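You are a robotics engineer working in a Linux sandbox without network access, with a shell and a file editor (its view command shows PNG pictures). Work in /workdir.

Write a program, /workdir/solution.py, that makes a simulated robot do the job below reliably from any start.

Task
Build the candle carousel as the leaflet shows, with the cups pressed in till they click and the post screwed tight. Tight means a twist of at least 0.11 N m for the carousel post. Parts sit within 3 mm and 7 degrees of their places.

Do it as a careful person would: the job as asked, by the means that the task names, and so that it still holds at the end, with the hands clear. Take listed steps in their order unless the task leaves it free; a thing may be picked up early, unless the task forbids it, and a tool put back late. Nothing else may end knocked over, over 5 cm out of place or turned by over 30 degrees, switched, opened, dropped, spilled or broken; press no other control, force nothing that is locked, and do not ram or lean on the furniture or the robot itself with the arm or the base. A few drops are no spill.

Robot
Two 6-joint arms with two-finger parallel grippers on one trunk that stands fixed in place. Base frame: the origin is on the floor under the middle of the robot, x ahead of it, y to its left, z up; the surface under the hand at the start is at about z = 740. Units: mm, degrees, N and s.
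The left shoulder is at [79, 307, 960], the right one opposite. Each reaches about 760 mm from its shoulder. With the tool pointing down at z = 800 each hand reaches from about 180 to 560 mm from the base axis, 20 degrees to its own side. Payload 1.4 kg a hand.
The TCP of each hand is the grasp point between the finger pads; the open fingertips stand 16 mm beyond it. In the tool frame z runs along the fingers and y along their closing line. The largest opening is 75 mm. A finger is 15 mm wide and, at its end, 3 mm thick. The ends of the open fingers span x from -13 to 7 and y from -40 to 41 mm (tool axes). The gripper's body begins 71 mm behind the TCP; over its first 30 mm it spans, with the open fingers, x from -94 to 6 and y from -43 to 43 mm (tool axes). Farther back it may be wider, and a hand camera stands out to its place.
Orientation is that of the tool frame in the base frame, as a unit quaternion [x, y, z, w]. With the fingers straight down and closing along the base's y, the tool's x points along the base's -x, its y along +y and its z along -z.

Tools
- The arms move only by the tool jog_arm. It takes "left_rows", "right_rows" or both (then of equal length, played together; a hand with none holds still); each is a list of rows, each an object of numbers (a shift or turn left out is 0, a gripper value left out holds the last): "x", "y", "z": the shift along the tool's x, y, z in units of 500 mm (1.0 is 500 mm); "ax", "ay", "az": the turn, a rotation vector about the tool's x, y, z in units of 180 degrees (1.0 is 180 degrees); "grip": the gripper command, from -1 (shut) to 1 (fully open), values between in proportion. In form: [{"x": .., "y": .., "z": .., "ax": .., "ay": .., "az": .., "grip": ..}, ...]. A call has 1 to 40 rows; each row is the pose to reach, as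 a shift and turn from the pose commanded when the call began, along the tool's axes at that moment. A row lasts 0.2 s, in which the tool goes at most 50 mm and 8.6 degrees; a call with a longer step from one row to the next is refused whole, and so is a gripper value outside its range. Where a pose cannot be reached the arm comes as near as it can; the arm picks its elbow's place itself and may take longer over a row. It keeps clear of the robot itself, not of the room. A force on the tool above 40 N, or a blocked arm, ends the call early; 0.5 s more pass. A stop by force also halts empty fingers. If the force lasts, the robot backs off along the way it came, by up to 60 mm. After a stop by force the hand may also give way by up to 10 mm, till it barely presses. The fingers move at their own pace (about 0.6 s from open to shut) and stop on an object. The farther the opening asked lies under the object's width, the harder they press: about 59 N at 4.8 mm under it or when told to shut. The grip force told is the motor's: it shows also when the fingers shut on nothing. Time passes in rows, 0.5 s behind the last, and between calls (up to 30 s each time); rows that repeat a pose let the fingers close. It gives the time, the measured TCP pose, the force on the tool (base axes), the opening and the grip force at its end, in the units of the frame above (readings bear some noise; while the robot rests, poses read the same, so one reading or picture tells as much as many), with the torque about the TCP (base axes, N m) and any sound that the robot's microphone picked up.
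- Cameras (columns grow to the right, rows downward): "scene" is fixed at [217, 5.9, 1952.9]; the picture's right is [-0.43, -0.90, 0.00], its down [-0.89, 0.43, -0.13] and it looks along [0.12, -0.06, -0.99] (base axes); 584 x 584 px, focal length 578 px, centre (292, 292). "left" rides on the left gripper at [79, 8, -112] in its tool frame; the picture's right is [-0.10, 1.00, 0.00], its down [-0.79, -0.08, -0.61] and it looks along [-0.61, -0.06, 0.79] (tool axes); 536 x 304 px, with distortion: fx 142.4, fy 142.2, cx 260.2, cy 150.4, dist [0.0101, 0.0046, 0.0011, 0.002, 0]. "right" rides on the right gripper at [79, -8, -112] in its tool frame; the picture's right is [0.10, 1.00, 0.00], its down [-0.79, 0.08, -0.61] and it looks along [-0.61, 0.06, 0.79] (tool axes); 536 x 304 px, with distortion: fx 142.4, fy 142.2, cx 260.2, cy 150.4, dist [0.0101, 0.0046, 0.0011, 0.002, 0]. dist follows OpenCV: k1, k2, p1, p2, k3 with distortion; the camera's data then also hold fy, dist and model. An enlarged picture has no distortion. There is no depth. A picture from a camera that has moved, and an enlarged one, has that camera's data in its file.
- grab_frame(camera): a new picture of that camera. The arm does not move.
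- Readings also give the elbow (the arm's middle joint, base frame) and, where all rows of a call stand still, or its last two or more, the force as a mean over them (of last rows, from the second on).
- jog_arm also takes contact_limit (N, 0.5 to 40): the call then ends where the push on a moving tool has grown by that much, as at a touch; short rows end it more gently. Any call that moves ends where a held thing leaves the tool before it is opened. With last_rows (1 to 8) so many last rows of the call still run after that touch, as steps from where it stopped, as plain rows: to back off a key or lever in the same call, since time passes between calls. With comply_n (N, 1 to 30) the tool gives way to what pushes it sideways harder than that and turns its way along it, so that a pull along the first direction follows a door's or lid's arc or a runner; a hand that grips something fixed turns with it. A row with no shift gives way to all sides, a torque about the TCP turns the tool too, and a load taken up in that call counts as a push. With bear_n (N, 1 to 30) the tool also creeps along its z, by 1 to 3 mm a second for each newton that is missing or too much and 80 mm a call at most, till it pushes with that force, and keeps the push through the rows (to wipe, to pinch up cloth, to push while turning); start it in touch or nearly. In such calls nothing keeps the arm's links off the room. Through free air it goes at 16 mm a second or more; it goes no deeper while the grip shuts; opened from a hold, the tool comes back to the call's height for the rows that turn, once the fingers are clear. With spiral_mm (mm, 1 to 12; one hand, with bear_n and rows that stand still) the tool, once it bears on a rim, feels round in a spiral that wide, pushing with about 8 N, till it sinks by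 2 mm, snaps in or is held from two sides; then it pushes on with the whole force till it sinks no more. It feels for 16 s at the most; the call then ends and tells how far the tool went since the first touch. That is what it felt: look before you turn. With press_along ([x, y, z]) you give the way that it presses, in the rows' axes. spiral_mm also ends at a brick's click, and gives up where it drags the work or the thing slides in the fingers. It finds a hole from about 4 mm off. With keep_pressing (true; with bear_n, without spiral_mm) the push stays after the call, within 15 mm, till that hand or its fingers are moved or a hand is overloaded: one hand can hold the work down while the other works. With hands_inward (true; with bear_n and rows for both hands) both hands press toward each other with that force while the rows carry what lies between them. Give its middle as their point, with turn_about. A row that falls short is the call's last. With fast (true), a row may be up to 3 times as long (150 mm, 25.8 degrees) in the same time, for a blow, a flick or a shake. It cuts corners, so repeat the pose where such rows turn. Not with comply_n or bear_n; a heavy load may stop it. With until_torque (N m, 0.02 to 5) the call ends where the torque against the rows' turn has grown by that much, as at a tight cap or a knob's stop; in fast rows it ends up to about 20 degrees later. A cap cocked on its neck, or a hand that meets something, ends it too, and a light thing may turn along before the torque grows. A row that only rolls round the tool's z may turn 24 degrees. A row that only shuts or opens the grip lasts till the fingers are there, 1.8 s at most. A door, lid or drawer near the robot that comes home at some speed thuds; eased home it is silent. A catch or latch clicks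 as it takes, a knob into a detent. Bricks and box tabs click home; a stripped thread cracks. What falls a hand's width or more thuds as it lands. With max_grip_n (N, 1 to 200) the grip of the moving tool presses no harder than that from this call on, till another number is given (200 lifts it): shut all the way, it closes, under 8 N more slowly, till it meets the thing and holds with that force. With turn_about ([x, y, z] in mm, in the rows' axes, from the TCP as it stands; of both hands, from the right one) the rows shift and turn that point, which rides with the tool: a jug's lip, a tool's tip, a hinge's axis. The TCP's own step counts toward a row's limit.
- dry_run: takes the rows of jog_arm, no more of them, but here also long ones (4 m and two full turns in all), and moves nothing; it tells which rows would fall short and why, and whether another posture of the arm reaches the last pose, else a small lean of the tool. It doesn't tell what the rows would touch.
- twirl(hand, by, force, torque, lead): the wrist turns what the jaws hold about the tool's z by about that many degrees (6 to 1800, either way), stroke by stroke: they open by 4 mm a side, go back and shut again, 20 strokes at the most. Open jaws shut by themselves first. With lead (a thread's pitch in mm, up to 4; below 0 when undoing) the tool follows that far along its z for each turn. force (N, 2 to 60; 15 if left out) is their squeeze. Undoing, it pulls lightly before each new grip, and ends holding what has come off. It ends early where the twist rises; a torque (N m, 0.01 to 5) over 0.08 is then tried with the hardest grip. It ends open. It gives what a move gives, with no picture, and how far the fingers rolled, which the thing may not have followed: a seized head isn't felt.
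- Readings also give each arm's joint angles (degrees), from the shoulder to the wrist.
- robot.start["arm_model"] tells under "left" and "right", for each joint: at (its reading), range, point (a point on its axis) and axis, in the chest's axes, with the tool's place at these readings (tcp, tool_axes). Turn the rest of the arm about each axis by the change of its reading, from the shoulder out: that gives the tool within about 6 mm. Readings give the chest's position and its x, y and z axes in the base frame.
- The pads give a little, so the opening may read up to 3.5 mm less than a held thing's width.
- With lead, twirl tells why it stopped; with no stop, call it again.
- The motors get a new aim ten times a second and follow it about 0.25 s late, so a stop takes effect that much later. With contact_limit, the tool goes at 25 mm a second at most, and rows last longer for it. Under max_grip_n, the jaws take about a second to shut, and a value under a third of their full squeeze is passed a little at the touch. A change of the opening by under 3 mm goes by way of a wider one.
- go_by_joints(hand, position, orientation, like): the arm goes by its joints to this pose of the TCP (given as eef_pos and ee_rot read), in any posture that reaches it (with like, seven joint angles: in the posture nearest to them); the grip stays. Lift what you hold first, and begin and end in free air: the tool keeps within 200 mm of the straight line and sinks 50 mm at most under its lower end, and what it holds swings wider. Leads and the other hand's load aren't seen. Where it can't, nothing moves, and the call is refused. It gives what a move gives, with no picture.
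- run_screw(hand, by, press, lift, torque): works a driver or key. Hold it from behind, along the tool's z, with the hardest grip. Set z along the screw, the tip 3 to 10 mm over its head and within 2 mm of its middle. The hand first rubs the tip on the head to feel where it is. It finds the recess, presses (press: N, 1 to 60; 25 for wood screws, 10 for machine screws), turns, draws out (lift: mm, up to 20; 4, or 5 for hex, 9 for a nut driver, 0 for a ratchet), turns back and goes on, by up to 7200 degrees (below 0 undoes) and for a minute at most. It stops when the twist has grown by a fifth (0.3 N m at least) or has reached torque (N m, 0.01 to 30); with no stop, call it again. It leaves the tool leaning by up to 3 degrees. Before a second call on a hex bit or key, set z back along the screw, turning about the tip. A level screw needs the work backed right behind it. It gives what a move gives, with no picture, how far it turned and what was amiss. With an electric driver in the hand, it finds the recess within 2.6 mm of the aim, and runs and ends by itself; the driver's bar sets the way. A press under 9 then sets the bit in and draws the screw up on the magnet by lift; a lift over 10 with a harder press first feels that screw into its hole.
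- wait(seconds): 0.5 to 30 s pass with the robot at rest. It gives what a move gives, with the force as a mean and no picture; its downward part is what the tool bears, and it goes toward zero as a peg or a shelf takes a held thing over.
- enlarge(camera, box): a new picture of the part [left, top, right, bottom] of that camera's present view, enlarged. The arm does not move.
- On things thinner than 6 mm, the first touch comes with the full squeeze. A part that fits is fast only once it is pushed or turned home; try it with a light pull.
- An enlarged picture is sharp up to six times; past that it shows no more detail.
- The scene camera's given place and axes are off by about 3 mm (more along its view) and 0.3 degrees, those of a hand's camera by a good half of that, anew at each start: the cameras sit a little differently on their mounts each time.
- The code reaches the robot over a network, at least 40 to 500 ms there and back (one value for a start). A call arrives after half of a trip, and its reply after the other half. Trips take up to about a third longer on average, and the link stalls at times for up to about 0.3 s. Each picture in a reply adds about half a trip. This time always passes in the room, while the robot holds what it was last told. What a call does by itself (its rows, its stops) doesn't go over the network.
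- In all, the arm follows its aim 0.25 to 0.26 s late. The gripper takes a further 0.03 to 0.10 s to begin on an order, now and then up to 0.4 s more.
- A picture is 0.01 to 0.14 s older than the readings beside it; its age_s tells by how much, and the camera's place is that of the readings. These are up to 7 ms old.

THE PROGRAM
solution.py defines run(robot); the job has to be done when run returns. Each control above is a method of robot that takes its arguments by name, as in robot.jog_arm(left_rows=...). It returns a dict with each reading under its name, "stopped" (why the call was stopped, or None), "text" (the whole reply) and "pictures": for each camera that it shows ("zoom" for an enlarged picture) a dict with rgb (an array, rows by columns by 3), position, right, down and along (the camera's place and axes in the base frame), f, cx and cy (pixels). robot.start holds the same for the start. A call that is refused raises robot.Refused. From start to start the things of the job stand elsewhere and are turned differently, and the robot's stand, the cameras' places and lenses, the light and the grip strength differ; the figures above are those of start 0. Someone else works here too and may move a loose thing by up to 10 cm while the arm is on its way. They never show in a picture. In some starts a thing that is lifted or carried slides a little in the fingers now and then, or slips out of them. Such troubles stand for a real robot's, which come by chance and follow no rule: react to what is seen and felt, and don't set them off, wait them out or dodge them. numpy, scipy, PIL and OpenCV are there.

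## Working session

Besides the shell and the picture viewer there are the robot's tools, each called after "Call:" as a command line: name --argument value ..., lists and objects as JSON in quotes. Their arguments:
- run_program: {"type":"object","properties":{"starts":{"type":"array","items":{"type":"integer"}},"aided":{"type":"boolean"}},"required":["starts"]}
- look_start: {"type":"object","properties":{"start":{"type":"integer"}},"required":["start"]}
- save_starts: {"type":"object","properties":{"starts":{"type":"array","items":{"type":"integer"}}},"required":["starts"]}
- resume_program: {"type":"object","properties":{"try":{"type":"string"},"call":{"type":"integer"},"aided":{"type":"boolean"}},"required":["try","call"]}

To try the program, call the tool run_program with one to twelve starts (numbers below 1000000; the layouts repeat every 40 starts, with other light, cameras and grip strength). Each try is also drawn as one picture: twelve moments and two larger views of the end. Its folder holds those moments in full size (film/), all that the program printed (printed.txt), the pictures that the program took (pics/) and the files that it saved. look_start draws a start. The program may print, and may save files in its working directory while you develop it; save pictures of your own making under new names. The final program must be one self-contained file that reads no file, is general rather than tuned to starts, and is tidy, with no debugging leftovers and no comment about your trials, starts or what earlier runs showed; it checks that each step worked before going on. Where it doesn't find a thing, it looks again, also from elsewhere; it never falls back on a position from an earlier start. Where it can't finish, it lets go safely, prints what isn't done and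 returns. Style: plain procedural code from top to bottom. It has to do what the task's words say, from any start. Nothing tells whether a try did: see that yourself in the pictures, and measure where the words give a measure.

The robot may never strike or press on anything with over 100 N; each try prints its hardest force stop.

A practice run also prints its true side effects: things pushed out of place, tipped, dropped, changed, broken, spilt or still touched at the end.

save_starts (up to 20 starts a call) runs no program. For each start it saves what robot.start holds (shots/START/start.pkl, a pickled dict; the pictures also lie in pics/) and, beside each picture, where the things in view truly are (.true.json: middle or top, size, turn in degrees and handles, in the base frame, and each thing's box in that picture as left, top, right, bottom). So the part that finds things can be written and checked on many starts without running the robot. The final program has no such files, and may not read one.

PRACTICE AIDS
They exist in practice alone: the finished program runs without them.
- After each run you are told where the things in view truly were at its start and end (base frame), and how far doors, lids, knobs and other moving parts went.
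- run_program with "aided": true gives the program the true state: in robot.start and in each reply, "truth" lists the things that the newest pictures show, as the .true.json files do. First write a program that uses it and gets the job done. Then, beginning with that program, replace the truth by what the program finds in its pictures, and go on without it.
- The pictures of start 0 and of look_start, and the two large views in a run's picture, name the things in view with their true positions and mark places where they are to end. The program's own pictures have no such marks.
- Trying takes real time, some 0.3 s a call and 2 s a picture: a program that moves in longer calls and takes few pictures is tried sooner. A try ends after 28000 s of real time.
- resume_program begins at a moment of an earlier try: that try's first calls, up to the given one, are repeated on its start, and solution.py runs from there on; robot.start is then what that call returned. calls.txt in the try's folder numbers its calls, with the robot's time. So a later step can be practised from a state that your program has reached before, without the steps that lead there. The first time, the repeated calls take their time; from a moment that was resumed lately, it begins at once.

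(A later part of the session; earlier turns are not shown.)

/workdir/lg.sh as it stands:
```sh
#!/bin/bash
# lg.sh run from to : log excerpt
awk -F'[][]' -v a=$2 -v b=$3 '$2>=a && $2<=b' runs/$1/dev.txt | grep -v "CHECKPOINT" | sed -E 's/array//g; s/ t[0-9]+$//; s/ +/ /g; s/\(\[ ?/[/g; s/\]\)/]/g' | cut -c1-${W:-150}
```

```bash
cd /workdir && grep -h "pushed candle" runs/04[56]_start*/dev.txt | awk '{print $4,$6,$8}' | sort -k3 -n | awk '{printf "%s/%s/%s  ",$1,$2,$3} END{print NR}'; echo; grep -h "pushed cup" runs/04[56]_start*/dev.txt | awk '{printf "%.0f/%s/%s  ",$4,$6,substr($10,1,1)} END{print NR}'; echo;  grep -h "pushed vane" runs/04[56]_start*/dev.txt | awk '{print $4,$6,$8}' | sort -k3 -n | awk '{printf "%s/%s/%s  ",$1,$2,$3} END{print NR}' | cut -c1-2600; W=170 ./lg.sh 046_start88 1 1200 | grep -E "CHECKPOINT|plan|carry" | cut -c1-120 | head -40
```

```text
4.0/1.0/-4.5  4.0/-2.1/-4.3  4.0/-0.6/-4.0  4.0/2.2/-3.9  5.6/4.7/-3.6  4.0/0.8/-3.5  4.0/0.8/-3.5  4.0/1.6/-3.5  7.2/6.9/-3.4  4.0/0.2/-3.0  4.0/-0.1/-2.9  4.0/1.1/-2.8  4.0/-0.1/-2.7  4.0/0.1/-2.6  4.0/1.9/-2.6  4.0/-1.2/-2.5  4.0/1.1/-2.4  4.0/2.9/-2.4  4.0/3.9/-2.4  4.0/-0.5/-2.3  4.0/-0.5/-2.3  4.0/0.8/-2.3  4.0/0.6/-2.2  4.0/-0.2/-2.1  4.0/0.3/-2.1  4.0/0.7/-2.1  4.0/0.8/-2.1  4.0/1.1/-2.1  4.0/1.6/-2.1  4.0/2.0/-2.1  4.0/2.4/-2.1  5.6/4.4/-2.1  5.6/4.7/-2.1  4.0/2.0/-2.0  4.0/-0.1/-1.9  4.0/2.7/-1.9  4.0/-0.4/-1.8  4.0/1.5/-1.8  4.0/1.7/-1.8  5.6/5.0/-1.8  4.0/-0.2/-1.7  4.0/-0.3/-1.6  4.0/-0.3/-1.6  4.0/0.4/-1.6  4.0/0.7/-1.6  4.0/-2.1/-1.5  4.0/0.4/-1.5  4.0/0.5/-1.5  4.0/-0.6/-1.4  4.0/0.8/-1.4  4.0/1.5/-1.4  4.0/2.0/-1.4  7.2/4.4/-1.4  4.0/1.1/-1.3  4.0/0.6/-1.2  4.0/-0.9/-1.1  4.0/1.2/-1.1  4.0/0.4/-0.8  4.0/0.8/-0.8  4.0/2.7/-0.8  4.0/1.1/-0.7  4.0/4.4/-0.5  4.0/3.2/-0.3  4.0/0.1/-0.2  4.0/1.5/-0.2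  4.0/-0.7/-0.0  4.0/1.1/-0.0  5.6/11.0/0.0  5.6/6.7/0.2  4.0/4.4/0.4  4.0/3.5/0.8  4.0/2.7/1.3  4.0/2.5/1.7  4.0/4.4/2.2  4.0/3.3/2.4  4.0/1.7/2.6  4.0/6.4/3.1  4.0/6.7/4.0  5.6/11.2/4.5  4.0/11.4/4.9  4.0/11.4/5.2  4.0/10.1/5.5  4.0/7.1/5.5  5.6/11.5/5.5  4.0/7.3/5.8  5.6/5.8/6.0  7.2/4.9/6.5  4.0/6.0/6.6  4.0/9.8/7.5  5.6/12.0/8.0  4.0/12.3/11.8  4.0/11.5/12.0  4.0/12.7/12.2  4.0/11.3/12.8  94

14/1.6/T  14/5.9/T  14/1.2/T  14/-0.6/T  14/4.9/F  20/4.2/F  25/3.7/F  14/4.1/T  14/6.9/T  14/6.0/F  20/2.6/F  25/0.7/F  14/1.8/T  14/1.2/T  14/0.1/T  14/6.4/T  14/6.9/T  14/4.6/T  14/5.8/F  20/-0.9/F  25/-1.7/T  14/2.1/T  14/0.6/T  14/1.2/T  14/4.8/T  14/5.8/T  14/4.5/T  14/4.4/T  14/4.8/T  14/6.6/F  20/1.3/F  25/-0.1/T  14/1.6/T  14/1.2/T  14/5.6/T  14/1.3/T  14/0.9/T  14/1.1/T  14/0.2/T  14/8.0/T  14/4.5/T  14/5.6/T  14/5.7/T  14/2.1/T  14/2.1/T  14/6.8/T  14/1.9/T  14/6.8/T  14/1.0/T  14/1.0/T  14/4.5/T  14/1.0/T  14/4.8/T  14/0.0/T  14/3.9/T  14/6.6/F  20/1.7/F  14/5.7/T  14/5.5/T  14/6.0/F  20/2.3/F  14/4.7/T  14/1.5/T  14/5.0/T  14/6.5/T  14/5.8/T  14/0.5/T  14/6.8/F  20/4.2/F  25/2.6/F  14/5.9/T  14/0.1/T  14/6.4/T  14/5.7/T  14/1.0/T  14/-0.0/T  14/-0.1/T  14/1.4/T  14/1.7/T  14/5.9/F  20/4.7/F  25/3.9/F  14/1.2/T  14/7.5/F  20/5.5/T  14/1.4/T  14/5.8/T  14/1.2/T  14/0.9/T  14/7.7/F  20/7.0/F  25/5.6/F  14/5.4/T  14/2.7/T  14/5.1/T  14/6.4/T  14/5.2/T  14/4.0/T  14/4.4/T  14/5.6/T  14/5.6/F  20/4.7/F  25/3.7/F  14/6.5/T  14/4.9/T  14/2.2/T  14/6.2/T  107

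4.0/0.5/-2.4  4.0/-0.7/-2.1  4.0/0.6/-2.0  4.0/0.7/-1.9  5.6/2.7/-1.9  4.0/-0.3/-1.8  4.0/0.5/-1.8  5.6/2.9/-1.8  5.6/3.5/-1.7  7.2/6.7/-1.7  5.6/4.1/-1.6  4.0/-0.3/-1.5  4.0/0.4/-1.4  4.0/1.5/-1.4  4.0/2.2/-1.4  5.6/3.7/-1.3  4.0/1.1/-1.2  4.0/1.2/-1.2  4.0/1.6/-1.2  4.0/-0.6/-1.1  4.0/1.9/-1.1  4.0/0.4/-1.0  4.0/0.4/-1.0  4.0/0.6/-1.0  4.0/1.1/-1.0  4.0/1.2/-1.0  4.0/1.3/-1.0  4.0/2.2/-1.0  4.0/3.6/-1.0  5.6/5.3/-1.0  5.6/6.4/-1.0  5.6/7.0/-1.0  4.0/-0.3/-0.9  4.0/-1.1/-0.9  4.0/1.0/-0.9  4.0/1.0/-0.9  4.0/0.1/-0.8  4.0/0.6/-0.8  4.0/0.8/-0.8  4.0/0.8/-0.8  4.0/1.7/-0.8  4.0/1.9/-0.8  5.6/3.0/-0.8  5.6/7.0/-0.8  7.2/7.8/-0.8  4.0/0.0/-0.7  4.0/0.3/-0.7  4.0/0.9/-0.7  4.0/1.0/-0.7  4.0/0.2/-0.6  4.0/1.7/-0.6  4.0/3.3/-0.6  5.6/3.3/-0.6  4.0/0.1/-0.5  4.0/0.1/-0.5  4.0/0.2/-0.5  4.0/0.3/-0.5  4.0/0.5/-0.5  4.0/1.1/-0.5  4.0/1.4/-0.5  4.0/2.8/-0.5  4.0/6.6/-0.5  5.6/6.0/-0.5  4.0/-0.0/-0.4  7.2/2.7/-0.4  4.0/0.1/-0.3  4.0/0.3/-0.3  4.0/1.4/-0.3  4.0/0.8/-0.2  4.0/1.0/-0.2  4.0/3.8/-0.2  5.6/4.1/-0.2  4.0/0.3/-0.1  4.0/1.1/-0.1  4.0/1.6/-0.1  4.0/0.9/-0.0  4.0/3.1/-0.0  4.0/3.3/-0.0  4.0/4.8/-0.0  4.0/0.6/0.1  4.0/1.7/0.2  4.0/4.0/0.2  4.0/7.5/0.2  4.0/8.3/0.2  4.0/1.5/0.3  4.0/7.5/0.3  4.0/0.5/0.4  4.0/0.8/0.4  5.6/3.9/0.4  4.0/1.1/0.5  4.0/1.2/0.5  4.0/1.7/0.5  5.6/4.8/0.5  7.2/5.6/0.5  7.2/9.3/0.5  4.0/4.3/0.6  4.0/8.7/0.6  4.0/1.4/0.7  4.0/6.9/0.7  4.0/2.4/0.8  4.0/7.8/0.8  4.0/1.6/1.0  4.0/2.1/1.0  4.0/2.8/1.0  5.6/2.8/1.0  4.0/7.4/1.1  4.0/1.4/1.2  4.0/10.4/1.3  4.0/8.4/1.4  4.0/2.8/1.5  5.6/5.4/1.6  7.2/8.3/1.6  4.0/3.4/1.7  4.0/7.5/1.7  4.0/2.3/2.1  5.6/7.7/2.3  4.0/2.5/2.5  4.0/2.9/2.5  4.0/9.5/2.8  4.0/9.5/2.9  4.0/8.1/3.2  4.0/8.6/3.2  7.2/10.9/3.2  4.0/5.2/3.5  5.6/6.8/3.6  4.0/7.4/3.7  4.0/7.8/3.9  4.0/10.5/4.0  4.0/6.7/4.1  4.0/8.5/4.5  4.0/10.0/4.6  4.0/7.4/4.8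  4.0/8.9/5.4  4.0/9.6/5.8  4.0/6.9/6.1  5.6/8.7/6.5  4.0/9.3/6.6  4.0/10.0/7.0  4.0/8.5/7.4  5.6/7.8/7.6  4.0/7.1/7.8  4.0/8.0/7.9  4.0/7.7/8.5  4.0/8.8/8.6  5.6/8.7/8.9  7.2/8.8/9.1  4.0/9.5/9.2  5.6/10.0/9.3  4.0/7.2/9.5  5.6/10.0/9.9  5.6/11.2/10.2  5.6/9.9/10.2  7.2/9.7/10.3  4.0/11.3/10.6  7.2/9.3/10.6  4.0/8.6/10.7  5.6/10.6/10.7  4.0/10.6/10.9  7.2/10.0/10.9  5.6/10.8/11.1  4.0/10.7/11.4  4.0/11.8/11.7  4.0/11.5/11.9  4.0/11.4/12.0  5.6/11.2/12.0  165
[140] carry left [449.82 0.25] [420. 20.] 169.99999999999997
[163] plan post left 7 pick 6 onward 7 finish 7 best pick 6 best finish 7 turn 0.0 tilts 19 20
[356] plan cup left 5 pick 0 onward 4 finish 4 best pick 0 best finish 4 turn 0.0 tilts 1 0
[396] plan cup left 5 pick 2 onward 5 finish 5 best pick 1 best finish 5 turn 0.0 tilts 1 0
[432] plan cup left 4 pick 7 onward 7 finish 7 best pick 6 best finish 6 turn 0.0 tilts 10 10
[463] plan cup left 3 pick 5 onward 26 finish 26 best pick 0 best finish 6 turn 0.0 tilts 19 20
[494] carry left [422.94 24.45] [300. 100.] 160.00000000000003
[520] plan candle left 5 pick 0 onward 0 finish 0 best pick 0 best finish 0 turn 0.0 tilts 1 0
[549] plan candle left 5 pick 0 onward 1 finish 1 best pick 0 best finish 1 turn 0.0 tilts 1 0
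[578] plan candle left 5 pick 0 onward 1 finish 1 best pick 0 best finish 1 turn 0.0 tilts 1 0
[605] plan candle left 5 pick 0 onward 5 finish 5 best pick 0 best finish 4 turn 0.0 tilts 1 0
[634] plan hub left 7 pick 8 onward 7 finish 7 best pick 0 best finish 3 turn 0.0 tilts 20 20
[672] plan vane right 45 pick 1 onward 76 finish inf best pick 1 best finish 20 turn 0 tilts 5 77
[692] plan vane left 59 pick 17 onward 34 finish 34 best pick 1 best finish 20 turn 0.0 tilts 28 48
[728] plan vane right 14 pick 4 onward 91 finish 250 best pick 4 best finish 20 turn 0 tilts 15 90
[748] plan vane left 58 pick 8 onward 51 finish 51 best pick 1 best finish 20 turn 60.0 tilts 21 55
[763] plan vane left 58 pick 9 onward 40 finish 40 best pick 1 best finish 21 turn 0.0 tilts 21 55
[793] plan vane right 100 pick 2 onward 90 finish inf best pick 2 best finish 20 turn 0 tilts 5 77
[814] plan vane right 58 pick 10 onward 52 finish 52 best pick 1 best finish 20 turn 30.0 tilts 21 55
[829] plan vane right 58 pick 9 onward 47 finish 47 best pick 1 best finish 21 turn 0.0 tilts 21 55
[867] plan vane right 45 pick 2 onward 85 finish inf best pick 2 best finish 20 turn 0 tilts 4 77
[888] plan vane left 58 pick 8 onward 50 finish 50 best pick 1 best finish 20 turn -45.0 tilts 21 55
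[905] plan vane left 58 pick 8 onward 40 finish 40 best pick 1 best finish 21 turn 0.0 tilts 21 55
[937] plan vane right 58 pick 13 onward 55 finish 55 best pick 1 best finish 22 turn 165.0 tilts 22 55
[953] plan vane right 58 pick 13 onward 51 finish 51 best pick 1 best finish 20 turn 60.0 tilts 22 55
[968] plan vane right 58 pick 13 onward 41 finish 41 best pick 1 best finish 21 turn 0.0 tilts 22 55
[1048] plan vane right 5 pick 17 onward 39 finish 39 best pick 15 best finish 20 turn 120.0 tilts 13 22
[1064] plan vane right 5 pick 17 onward 27 finish 27 best pick 15 best finish 20 turn 0.0 tilts 13 22
```

```bash
cd /workdir && ls && wc -l src/*.py && cat src/4_arm.py
```

```text
__pycache__
build.sh
bund.py
cal2.py
cal3.py
cal4.py
cal5.py
cal6.py
cal7.py
cal8.py
cal9.py
dev.py
e1.py
e10.py
e11.py
e1b.py
e2.py
e20.py
e21.py
e3.py
e4.py
e5.py
e6.py
e7.py
e8.py
e9.py
ed.py
ex.py
j4.py
j5.py
j6.py
lf.py
lg.sh
lib0.py
mont.py
off.py
old
pe.py
pics
plot.py
runs
shape.py
shots
sim.py
sm.sh
solution.py
src
start0
tr.py
v
vis0.py
vp1.py
x1.py
x2.py
x3.py
   139 src/1_geometry.py
   159 src/2_models.py
   276 src/3_vision.py
   305 src/4_arm.py
   362 src/5_survey.py
   404 src/6_plan.py
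   499 src/7_hands.py
   176 src/8_job.py
  2320 total


# ---------------------------------------------------------------- moving an arm

FRICTION = np.array([0.13, 0.25, 0.2, 0.2, 0.17, 0.2])      # how far each joint stays behind its command
STIFFNESS = np.array([80.0, 80, 80, 11, 10, 10])            # N m per radian
ARM_FLEX = 0.2                                              # mm per N that the readings do not show
FULL_OPENING = 75.0


def call(control, **arguments):
    state["reading"] = getattr(state["robot"], control)(**arguments)
    state["clicked"] |= any(sound in state["reading"]["text"].partition("heard:")[2] for sound in ("snap", "click"))
    return state["reading"]


def joints_of(hand):
    return np.delete(state["reading"][hand + "_joint angles"], 2) + state[hand]["offsets"]


def tool_of(hand):
    return tool_at(hand, joints_of(hand))


def opening_of(hand):
    return state["reading"][hand + "_grip_width"]


def row_of(pose):
    step = as_step(pose)
    return dict(zip(("x", "y", "z", "ax", "ay", "az"), map(float, np.r_[step[:3] / 500, step[3:] / 180])))


def subdivide(hand, path, millimetres, degrees):
    """Cut a path of joint angles into steps in which the tool goes no farther than this."""
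    fine = [np.asarray(path[0])]
    for start, end in zip(path, path[1:]):
        tools = tool_at(hand, np.linspace(start, end, 9))
        steps = inv(tools[:-1]) @ tools[1:]
        angles = Rotation.from_matrix(steps[:, :3, :3]).magnitude()
        count = 8 * max(norm(steps[:, :3, 3], axis=1).max() / millimetres, np.degrees(angles.max()) / degrees)
        fine += list(np.linspace(start, end, int(count) + 2)[1:])
    return np.array(fine)


def give(hand, joints, force):
    """How far the soft joints must be sent beyond a posture, to press straight down with the fingertips."""
    nudged = tool_at(hand, joints[..., None, :] + np.vstack([np.zeros(6), np.eye(6) * 0.01]))
    heights = put(nudged, [(0, 0, 10)])[..., 0, 2] / 1000
    return np.degrees(force * (heights[..., :1] - heights[..., 1:]) / np.radians(0.01) / STIFFNESS)


def aim_of(hand):
    """The posture that the next move starts from: in free air the measured one, in touch the one last aimed at."""
    return joints_of(hand) if state[hand]["force"] is None else state[hand]["aim"]


def follow(hand, path, pace=35.0, force=None, **options):
    """Drive through these joint angles, making up for the joints' friction; in touch, press down with a force."""
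    arm = state[hand]
    path = subdivide(hand, [aim_of(hand), *path], pace, min(6.5, pace))
    pushes = give(hand, path, force or 0.0)
    ramp = int(np.ceil(abs((force or 0.0) - (arm["force"] or 0.0)) / 2))
    pushes = np.vstack([np.linspace(arm["push"], pushes[0], ramp + 1), pushes[1:]])
    path = np.vstack([np.tile(path[0], (ramp, 1)), path])
    for first in range(0, len(path) - 1, 36):
        origin = inv(tool_at(hand, path[first] - arm["offsets"] + arm["slack"] + arm["push"]))
        rows = []
        for k in range(first + 1, min(first + 37, len(path))):
            slack = np.clip(arm["slack"] + 3 * (path[k] - path[k - 1]), -FRICTION, FRICTION)
            rows.append(row_of(origin @ tool_at(hand, path[k] - arm["offsets"] + slack + pushes[k])))
            arm.update(aim=path[k], slack=slack, push=pushes[k], force=force)
        if call("jog_arm", **{hand + "_rows": rows + rows[-1:]}, **options)["stopped"]:
            arm.update(slack=np.zeros(6), push=np.zeros(6), force=None)
            return state["reading"]["stopped"]
    return None


def line_to(hand, goal):
    """The joint angles along a straight move of the tool."""
    start = tool_at(hand, aim_of(hand))
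    step = as_step(inv(start) @ goal)
    count = int(max(norm(step[:3]) / 8, norm(step[3:]) / 4)) + 1
    return joints_for(hand, np.array([start @ from_step(step * (k + 1) / count) for k in range(count)]))


def reachable(hand, joints):
    if not np.all(joint_room(hand, joints) > 0):
        raise Trouble(f"the work is out of the {hand} arm's reach")
    return joints


def drive(hand, path, pace, force=None):
    stopped = follow(hand, path, pace, force)
    if stopped:
        raise Trouble(f"the {hand} arm was stopped: {stopped}")


def move(hand, goal, pace=12.0, force=None):
    drive(hand, reachable(hand, line_to(hand, goal)), pace, force)


def settle(hand, goal, within, blocked=6.0):
    """Move straight, then correct by the readings; if the hand stays far behind, something is in its way."""
    for _ in range(3):
        move(hand, goal)
        miss = norm((tool_of(hand) - goal)[:3, 3] * [1, 1, 0.6])
        if miss > blocked:
            state[hand]["force"] = 0.0
            relax(hand)
            raise Trouble(f"something is in the way of the {hand} hand")
        if miss < within:
            return


def relax(hand):
    """Take the push off the hand, leaving it where it has got to."""
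    if state[hand]["force"] is not None:
        follow(hand, [joints_of(hand)], 12.0)


def set_fingers(hand, opening, squeeze=200):
    grip = float(np.clip(2 * opening / FULL_OPENING - 1, -1, 1))
    call("jog_arm", **{hand + "_rows": [dict(grip=grip)]}, max_grip_n=squeeze)
    return opening_of(hand)


# ---------------------------------------------------------------- keeping clear

SHELF_MARGIN = 12.0     # how far the arm's own control keeps from the front of the shelf that carries the arms
SHELF = MODELS["shelf"] = make_model(
    [(slab((-80, 160 + SHELF_MARGIN), (-430, 430), (812, 877)), "dark"),
     (lathe((45, 877), (45, 1500), count=12), "dark")]
    + [(lathe((58, 877), (58, 1015), count=12) + [60, y, 0], "dark") for y in (-300, 300)], step=30)
FOREARM_BALLS = np.array([(0, 0, 0, 48)] + [(x, 0, ELBOW_OFFSET, 42) for x in (20, 70, 120, 170, 210)], float)
WRIST_BALLS = np.array([(0, -22, 0, 44), (0, 22, 0, 44), (25, 0, 55, 46), (WRIST, 0, 55, 40), (WRIST, 0, 0, 40)]
                       + [(WRIST + x, y, 80, 22) for x, y, _ in ring(19, count=6)], float)
BODY_BALLS = np.array([(x, y, -80, 16) for x in (-72, -44, -16) for y in (-33, -11, 11, 33)]
                      + [(x, y, z, 7.5) for x in (-88, -1) for y in np.linspace(-39, 39, 8) for z in (-64, -78)]
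                      + [(-78, y, -100, 16) for y in (-10, 10)] + [(-44, 0, z, 33) for z in (-110, -138)], float)
CAMERA_BALLS = np.array([(x, 0, -122, 6) for x in range(-5, 70, 12)] + [(86, 0, -122, 11)], float)


def finger_balls(opening):
    """Balls (x, y, z, radius) that fill the fingers, in the tool frame."""
    balls = []
    for z in (14.8, 12.5, 10, 7, 4, 0, -4, -9, -15, -22, -30, -40, -50, -60):
        back = np.interp(z, (-57, -45, -12, 14, 16), (-90, -64, -30, -8, -6))
        inner, outer = np.interp(z, (-60, -12, 14), (2.3, 0.7, 0.25)), np.interp(z, (-60, -12, 15), (27, 7.4, 2.7))
        radius = (outer - inner) / 2
        for x in np.linspace(back + radius, 6.3 - radius, 2 + int((6.3 - back - 2 * radius) / max(4, 1.7 * radius))):
            balls += [(x, side * (opening / 2 + inner + radius), z, radius) for side in (-1, 1)]
    return np.array(balls)


def hand_balls(hand, opening):
    """The whole hand, thickened the more the farther from the fingertips."""
    balls = np.vstack([finger_balls(opening), BODY_BALLS, CAMERA_BALLS + [0, 8 * SIDE[hand], 0, 0]])
    balls[:, 3] += np.interp(norm(balls[:, :3] - [0, 0, 14], axis=1), (0, 60, 160), (0, 1.8, 10))
    return balls


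def part_balls(kind, in_hand):
    points = MODELS[kind]["point"]
    points = put(in_hand, points[np.unique(np.round(points / 5), axis=0, return_index=True)[1]])
    return np.c_[points, np.ones(len(points))]


def centres_of(frames, balls):
    """Where the balls' centres lie with each of the frames; the array runs over frames, axes and balls."""
    return (frames[..., :3, :].reshape(-1, 4) @ np.c_[balls[:, :3], np.ones(len(balls))].T).reshape(-1, 3, len(balls))


def arm_balls(hand, joints, carried):
    """Centres and radii of the balls that fill forearm, wrist and what the wrist carries."""
    _, fore, wrist, tool = links(hand, joints)
    groups = (fore, FOREARM_BALLS), (wrist, WRIST_BALLS), (tool, carried)
    centres = np.concatenate([centres_of(*group) for group in groups], 2)
    return centres, np.concatenate([balls[:, 3] for _, balls in groups])


def model_gaps(centres, radii, obstacles, far=25.0):
    """For each set of balls, its gap to the nearest of the obstacles (model, pose), as far as this matters."""
    gaps = np.full(len(centres), float(far))
    lows, highs = centres - (radii + far), centres + (radii + far)
    set_low, set_high, ball_low, ball_high = lows.min(2), highs.max(2), lows.min(0).T, highs.max(0).T
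    for model, pose in obstacles:
        for (corners, _), planes in zip(model["solids"], model["planes"]):
            corners = put(pose, corners)
            low, high = corners.min(0), corners.max(0)
            balls = np.flatnonzero(np.all((ball_high > low) & (ball_low < high), 1))
            if len(balls):
                sets = np.flatnonzero(np.all((set_high > low) & (set_low < high), 1))
                near = abs(centres[sets][:, :, balls] - (low + high)[:, None] / 2) - (high - low)[:, None] / 2
                row, ball = np.nonzero(near.max(1) < radii[balls] + far)
                row, ball, planes = sets[row], balls[ball], planes @ inv(pose)
                distances = np.max(planes[:, :3] @ centres[row, :, ball].T + planes[:, 3:], 0)
                np.minimum.at(gaps, row, distances - radii[ball])
    return gaps


def placed(some_things):
    return [(MODELS[thing["kind"]], thing["pose"]) for thing in some_things]


def other_hand(hand):
    return HANDS[1 - HANDS.index(hand)]


def parked(hand):
    return joints_for(hand, shift(300, 390 * SIDE[hand], 1060) @ pointing(20 * SIDE[hand], 20))


def gaps_at(hand, joints, carried, around, other_joints=None, far=25.0):
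    """For each posture, the arm's gap to things, wall and robot, and its height over the table."""
    centres, radii = arm_balls(hand, joints, carried)
    heights = np.min(centres[:, Z] - radii, 1) - state["floor"]
    shelf = model_gaps(centres, radii, [(SHELF, np.eye(4))], far)
    gaps = np.min([model_gaps(centres, radii, placed(around), far), np.maximum(shelf, shelf / 5),
                   state["wall"] - np.max(centres[:, Y] + radii, 1)], 0)
    centres, radii = centres[:, :, radii > 14], radii[radii > 14]
    other = other_hand(hand)
    other_joints = parked(other) if other_joints is None else other_joints
    other_centres, other_radii = arm_balls(other, other_joints, hand_balls(other, FULL_OPENING))
    low, high = (centres - radii).min(2), (centres + radii).max(2)
    for centre, radius in zip(other_centres[0].T[other_radii > 14], other_radii[other_radii > 14] + 30):
        sets = np.flatnonzero(np.maximum(low - centre, centre - high).max(1) < radius + far)
        gaps[sets] = np.minimum(gaps[sets], np.min(norm(centres[sets] - centre[:, None], axis=1) - radii, 1) - radius)
    upper = links(hand, joints)[0]
    own = centres[:, :, len(FOREARM_BALLS):] - upper[:, :3, 3:]
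    own -= upper[:, :3, 2:3] * np.clip(np.sum(own * upper[:, :3, 2:3], 1, keepdims=True), 0, UPPER_ARM)
    gaps = np.minimum(gaps, np.min(norm(own, axis=1) - radii[len(FOREARM_BALLS):], 1) - 45)
    return np.c_[gaps, heights]


def carried_by(hand):
    arm = state[hand]
    load = [part_balls(rider["kind"], arm["in hand"] @ inv(arm["load"]["pose"]) @ rider["pose"])
            for rider in (with_riders(arm["load"]) if arm["load"] else [])]
    return np.vstack([hand_balls(hand, opening_of(hand))] + load)


def joint_room(hand, joints):
    """How many degrees a posture is from the nearest joint limit or the stretched elbow, as read and as it truly is."""
    arm = state[hand]
    both = np.array([joints - arm["offsets"], joints_for(hand, shift(*arm["root"]) @ tool_at(hand, joints))])
    room = np.minimum(both - JOINT_LOW, JOINT_HIGH - both).min(-1)
    return np.nan_to_num(np.minimum(room, 0.55 * (both[..., 2] - 27)).min(0), nan=-1.0)


def route(hand, goal):
    """A path of joint angles through free air to the goal posture; where none has wide gaps, narrower ones will do."""
    start, carried, around = joints_of(hand), carried_by(hand), apart_from(state[hand]["load"])
    ends, other_joints = np.array([start, goal]), joints_of(other_hand(hand))
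    end_tools, end_gaps = tool_at(hand, ends), gaps_at(hand, ends, carried, around, other_joints)

    def clear(joints, caution=1.0):
        """Close to an end that is tight itself, less is asked for."""
        away = np.maximum(norm(tool_at(hand, joints)[:, None, :3, 3] - end_tools[:, :3, 3], axis=2) - 12, 0)
        wanted = np.min(end_gaps - 1.5 / caution + caution * away[..., None] * [0.12, 0.4], 1)
        wanted = np.minimum(wanted, caution * np.array([16, 60]))
        return np.all(gaps_at(hand, joints, carried, around, other_joints, 17) >= wanted, 1)

    if clear(subdivide(hand, ends, 8, 3)).all():
        return [goal]
    sideways = shift(*np.vstack([np.zeros(3), ring(50, count=6)]).T)[:, None, None]
    rises = sideways @ shift(z=np.array([10.0, 30, 60, 110, 170, 240]))[:, None] @ end_tools
    backs = end_tools @ shift(z=-np.array([30.0, 70, 130]))[:, None]
    nodes = np.vstack([joints_for(hand, rises[0]).reshape(-1, 6), joints_for(hand, backs).reshape(-1, 6)])
    for count, scatter, caution in ((40, 10, 1), (120, 18, 1), (150, 14, 0.6), (300, 25, 0.35)):
        between = start + dice.uniform(-0.1, 1.1, (count, 1)) * (goal - start)
        nodes = np.vstack([nodes, between + dice.normal([0, -scatter, -scatter / 2, 0, 0, 0], scatter, (count, 6))])
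        nodes = np.vstack([nodes, joints_for(hand, rises[1:]).reshape(-1, 6)]) if count == 120 else nodes
        points = nodes[joint_room(hand, nodes) > 2]
        points = np.vstack([ends, points[clear(points, caution)] if len(points) else points])
        lengths = norm((points[:, None] - points) * [1, 1, 0.8, 0.5, 0.5, 0.4], axis=2) + 5
        lengths += lengths ** 2 / (200 * caution ** 2) * (count > 40)
        checked = set()
        while len(checked) < 2 * count:
            before = dijkstra(lengths, indices=0, return_predecessors=True)[1]
            if before[1] < 0:
                break
            chain = [1]
            while chain[0] != 0:
                chain.insert(0, before[chain[0]])
            for edge in zip(chain, chain[1:]):
                if edge not in checked:
                    checked.add(edge)
                    if not clear(subdivide(hand, points[list(edge)], 8, 3), caution).all():
                        lengths[edge] = lengths[edge[::-1]] = np.inf
                        break
            else:
                log('route', count, len(chain)) if count > 40 else 0  # DEV
                return list(points[chain[1:]])
    raise Trouble(f"no free way for the {hand} arm")


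def travel(hand, goal):
    """Take the arm through free air to the goal posture."""
    drive(hand, route(hand, reachable(hand, goal)), 35.0 if state[hand]["load"] is None else 25.0)


def park(hand):
    if norm(joints_of(hand) - parked(hand)) > 12:
        travel(hand, parked(hand))
```

```bash
cd /workdir && cat src/8_job.py
```

```text
# ---------------------------------------------------------------- the job

def carry_carousel():
    """Take the carousel to where the arms work better, if there is such a place and it is seen to be free."""
    base, seen = all_of("base")[0], []
    while plan := plan_carry(base):
        hand, grasp, width, hover, goal = plan
        near = [thing for thing in others(base, *seen) if thing["kind"] in PARTS and not thing["on"]
                and norm((middle_of(thing) - goal[:3, 3])[:2]) < 220]
        for thing in near:
            inspect(thing)
        seen += near
        if not near:
            log('carry', hand, base["pose"][:2, 3], goal[:2, 3], tilt_of(grasp))  # DEV
            state["carousel goal"] = goal
            pick(hand, base, grasp, width, hover)
            deliver(hand)
            return


def deliver(hand):
    """Take what is in the hand to its seat and see that it sits there, or put it on the table."""
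    part = state[hand]["load"]
    goal, seat = (state["carousel goal"], None) if part["kind"] == "base" else plan_delivery(hand)
    if seat is None:
        set_down(hand, goal)
        part["unsure"] = True
        return
    insert(hand, goal, *seat)
    if part["done"] and not part["fast"]:
        check_seat(hand, part)


def advance(kind):
    """Do the next thing toward building in the parts of this kind."""
    base, loaded = all_of("base")[0], [hand for hand in HANDS if state[hand]["load"]]
    inspected = [thing for thing in things if thing["unsure"] and not is_held(thing) and (thing["done"] or not loaded)]
    for thing in inspected:
        inspect(thing)
    if loaded:
        return deliver(loaded[0])
    waiting = [part for part in all_of(kind) if not part["done"]]
    if not free_seats(kind):
        return None
    if not waiting:
        state["fallen"].add(kind)
        if not find_all({kind: len(all_of(kind)) + 1}, table_pictures(0)):
            raise Trouble(f"a {kind} was not found")
        return None
    part = state["part"] = min(waiting, key=lambda part: (part["failures"] // 2, -part["moves"],
                                                          norm(middle_of(part) - middle_of(base))))
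    if kind == "post" and part["on"] is base:
        return screw(part)
    if not done_of("hub") and state["carried for"].count(kind) < 2 + part["failures"] // 2:
        state["carried for"].append(kind)
        return carry_carousel()
    part = (None if done_of("hub") else hemmed_in()) or part
    part = state["part"] = in_the_way(part) or part
    if not state["hub turns"] and not any(part is thing for thing in inspected):
        inspect(part)
    if sweep := plan_nudge(part):
        return nudge(part, *sweep)
    hand, grasp, width, degrees = plan_pick(part)
    if degrees:
        return turn_hub(all_of("hub")[0], degrees)
    pick(hand, part, grasp, width, HOVER[part["kind"]])
    return deliver(hand)


def is_held(thing):
    return any(state[hand]["load"] is root_of(thing) for hand in HANDS)


def note_fall(part):
    """Note where a part that has slipped out is likely to be: in a seat that was right below it, or on the table."""
    kind = part["kind"]
    part["unsure"] = True
    for support, number in free_seats(kind) if kind == state["step"] and (kind != "cup" or state["clicked"]) else ():
        seat = seat_pose(kind, support, number)
        error = inv(seat) @ part["pose"]
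        if norm(error[:2, 3]) < 5 and error[2, 3] < PARTS[kind]["depth"] + 10 and tilt_of(error) < 10:
            relocate(part, seat @ turn(Z, yaw_of(error)))
            part.update(on=support, seat=number, done=kind != "post", fast=kind == "cup")
            return
    relocate(part, on_table(part))
    state["fallen"].add(kind)


def recover():
    """After a mishap: take the push off, note where it happened and what has slipped out, and get the hands clear."""
    call("wait", seconds=2)
    state["hub turns"] = 0
    for hand in HANDS:
        arm = state[hand]
        part = arm["load"]
        relax(hand)
        if arm["top"] is not None:
            arm["barred"].append(joints_of(hand))
        if part and not holds(hand):
            relocate(part, load_pose(hand))
            note_fall(part)
            arm["load"] = None
        if not arm["load"] and arm["top"] is not None:
            unclasp(hand)
        rise(hand)


def attempt(step, *arguments):
    """Take a step; tells whether it went without a mishap."""
    try:
        step(*arguments)
        return True
    except (Trouble, ValueError, state["robot"].Refused) as trouble:
        state["last trouble"] = str(trouble)
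        log('TROUBLE', trouble, __import__("traceback").format_exc() * isinstance(trouble, ValueError))  # DEV
        return False


def build(kind):
    """Build in all parts of one kind; tells whether that worked."""
    state["step"], mishaps = kind, 0
    for _ in range(30 + 16 * PARTS[kind]["count"]):
        if len(done_of(kind)) == PARTS[kind]["count"] or not free_seats(kind) or mishaps > 12:
            break
        before = len(done_of(kind))
        if not attempt(advance, kind):
            mishaps += 1
            (state["part"] or all_of("base")[0])["failures"] += 1
            attempt(recover)
        if len(done_of(kind)) > before:
            mishaps = 0
            for hand in HANDS:
                state[hand]["barred"].clear()
        checkpoint(kind)  # DEV
    return len(done_of(kind)) == PARTS[kind]["count"]


def review():
    """Look the loosely sitting parts over once more; one that is out of place is to do again."""
    hub = all_of("hub")[0]
    inspect(hub)
    for part in done_of("vane") + done_of("candle"):
        check_seat(min(HANDS, key=lambda hand: norm(tool_of(hand)[:3, 3] - middle_of(hub))), part)


def assemble():
    """Go through the leaflet's steps, and once more whenever something already built in has come loose."""
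    for _ in range(4):
        stuck_at = next((kind for kind in PARTS if not build(kind)), None)
        if stuck_at and free_seats(stuck_at):
            return
        if not stuck_at and attempt(review) and all(len(done_of(kind)) == PARTS[kind]["count"] for kind in PARTS):
            return


def clear_hand(hand):
    """Put down what the hand still holds, and take it out of the way."""
    part = state[hand]["load"]
    if part:
        set_down(hand, state["carousel goal"] if part["kind"] == "base" else plan_set_aside(hand))
    park(hand)


def run(robot):
    set_up(robot)
    if any(attempt(survey) for _ in range(3)):
        assemble()
    for hand in HANDS:
        if not attempt(clear_hand, hand):
            attempt(recover)
            attempt(clear_hand, hand)
    missing = [f"{part['count'] - len(done_of(kind))} x {kind}" for kind, part in PARTS.items()
               if len(done_of(kind)) < part["count"]]
    print(f"Not built in: {', '.join(missing)} ({state['last trouble']})." if missing else "The carousel is built.")
```

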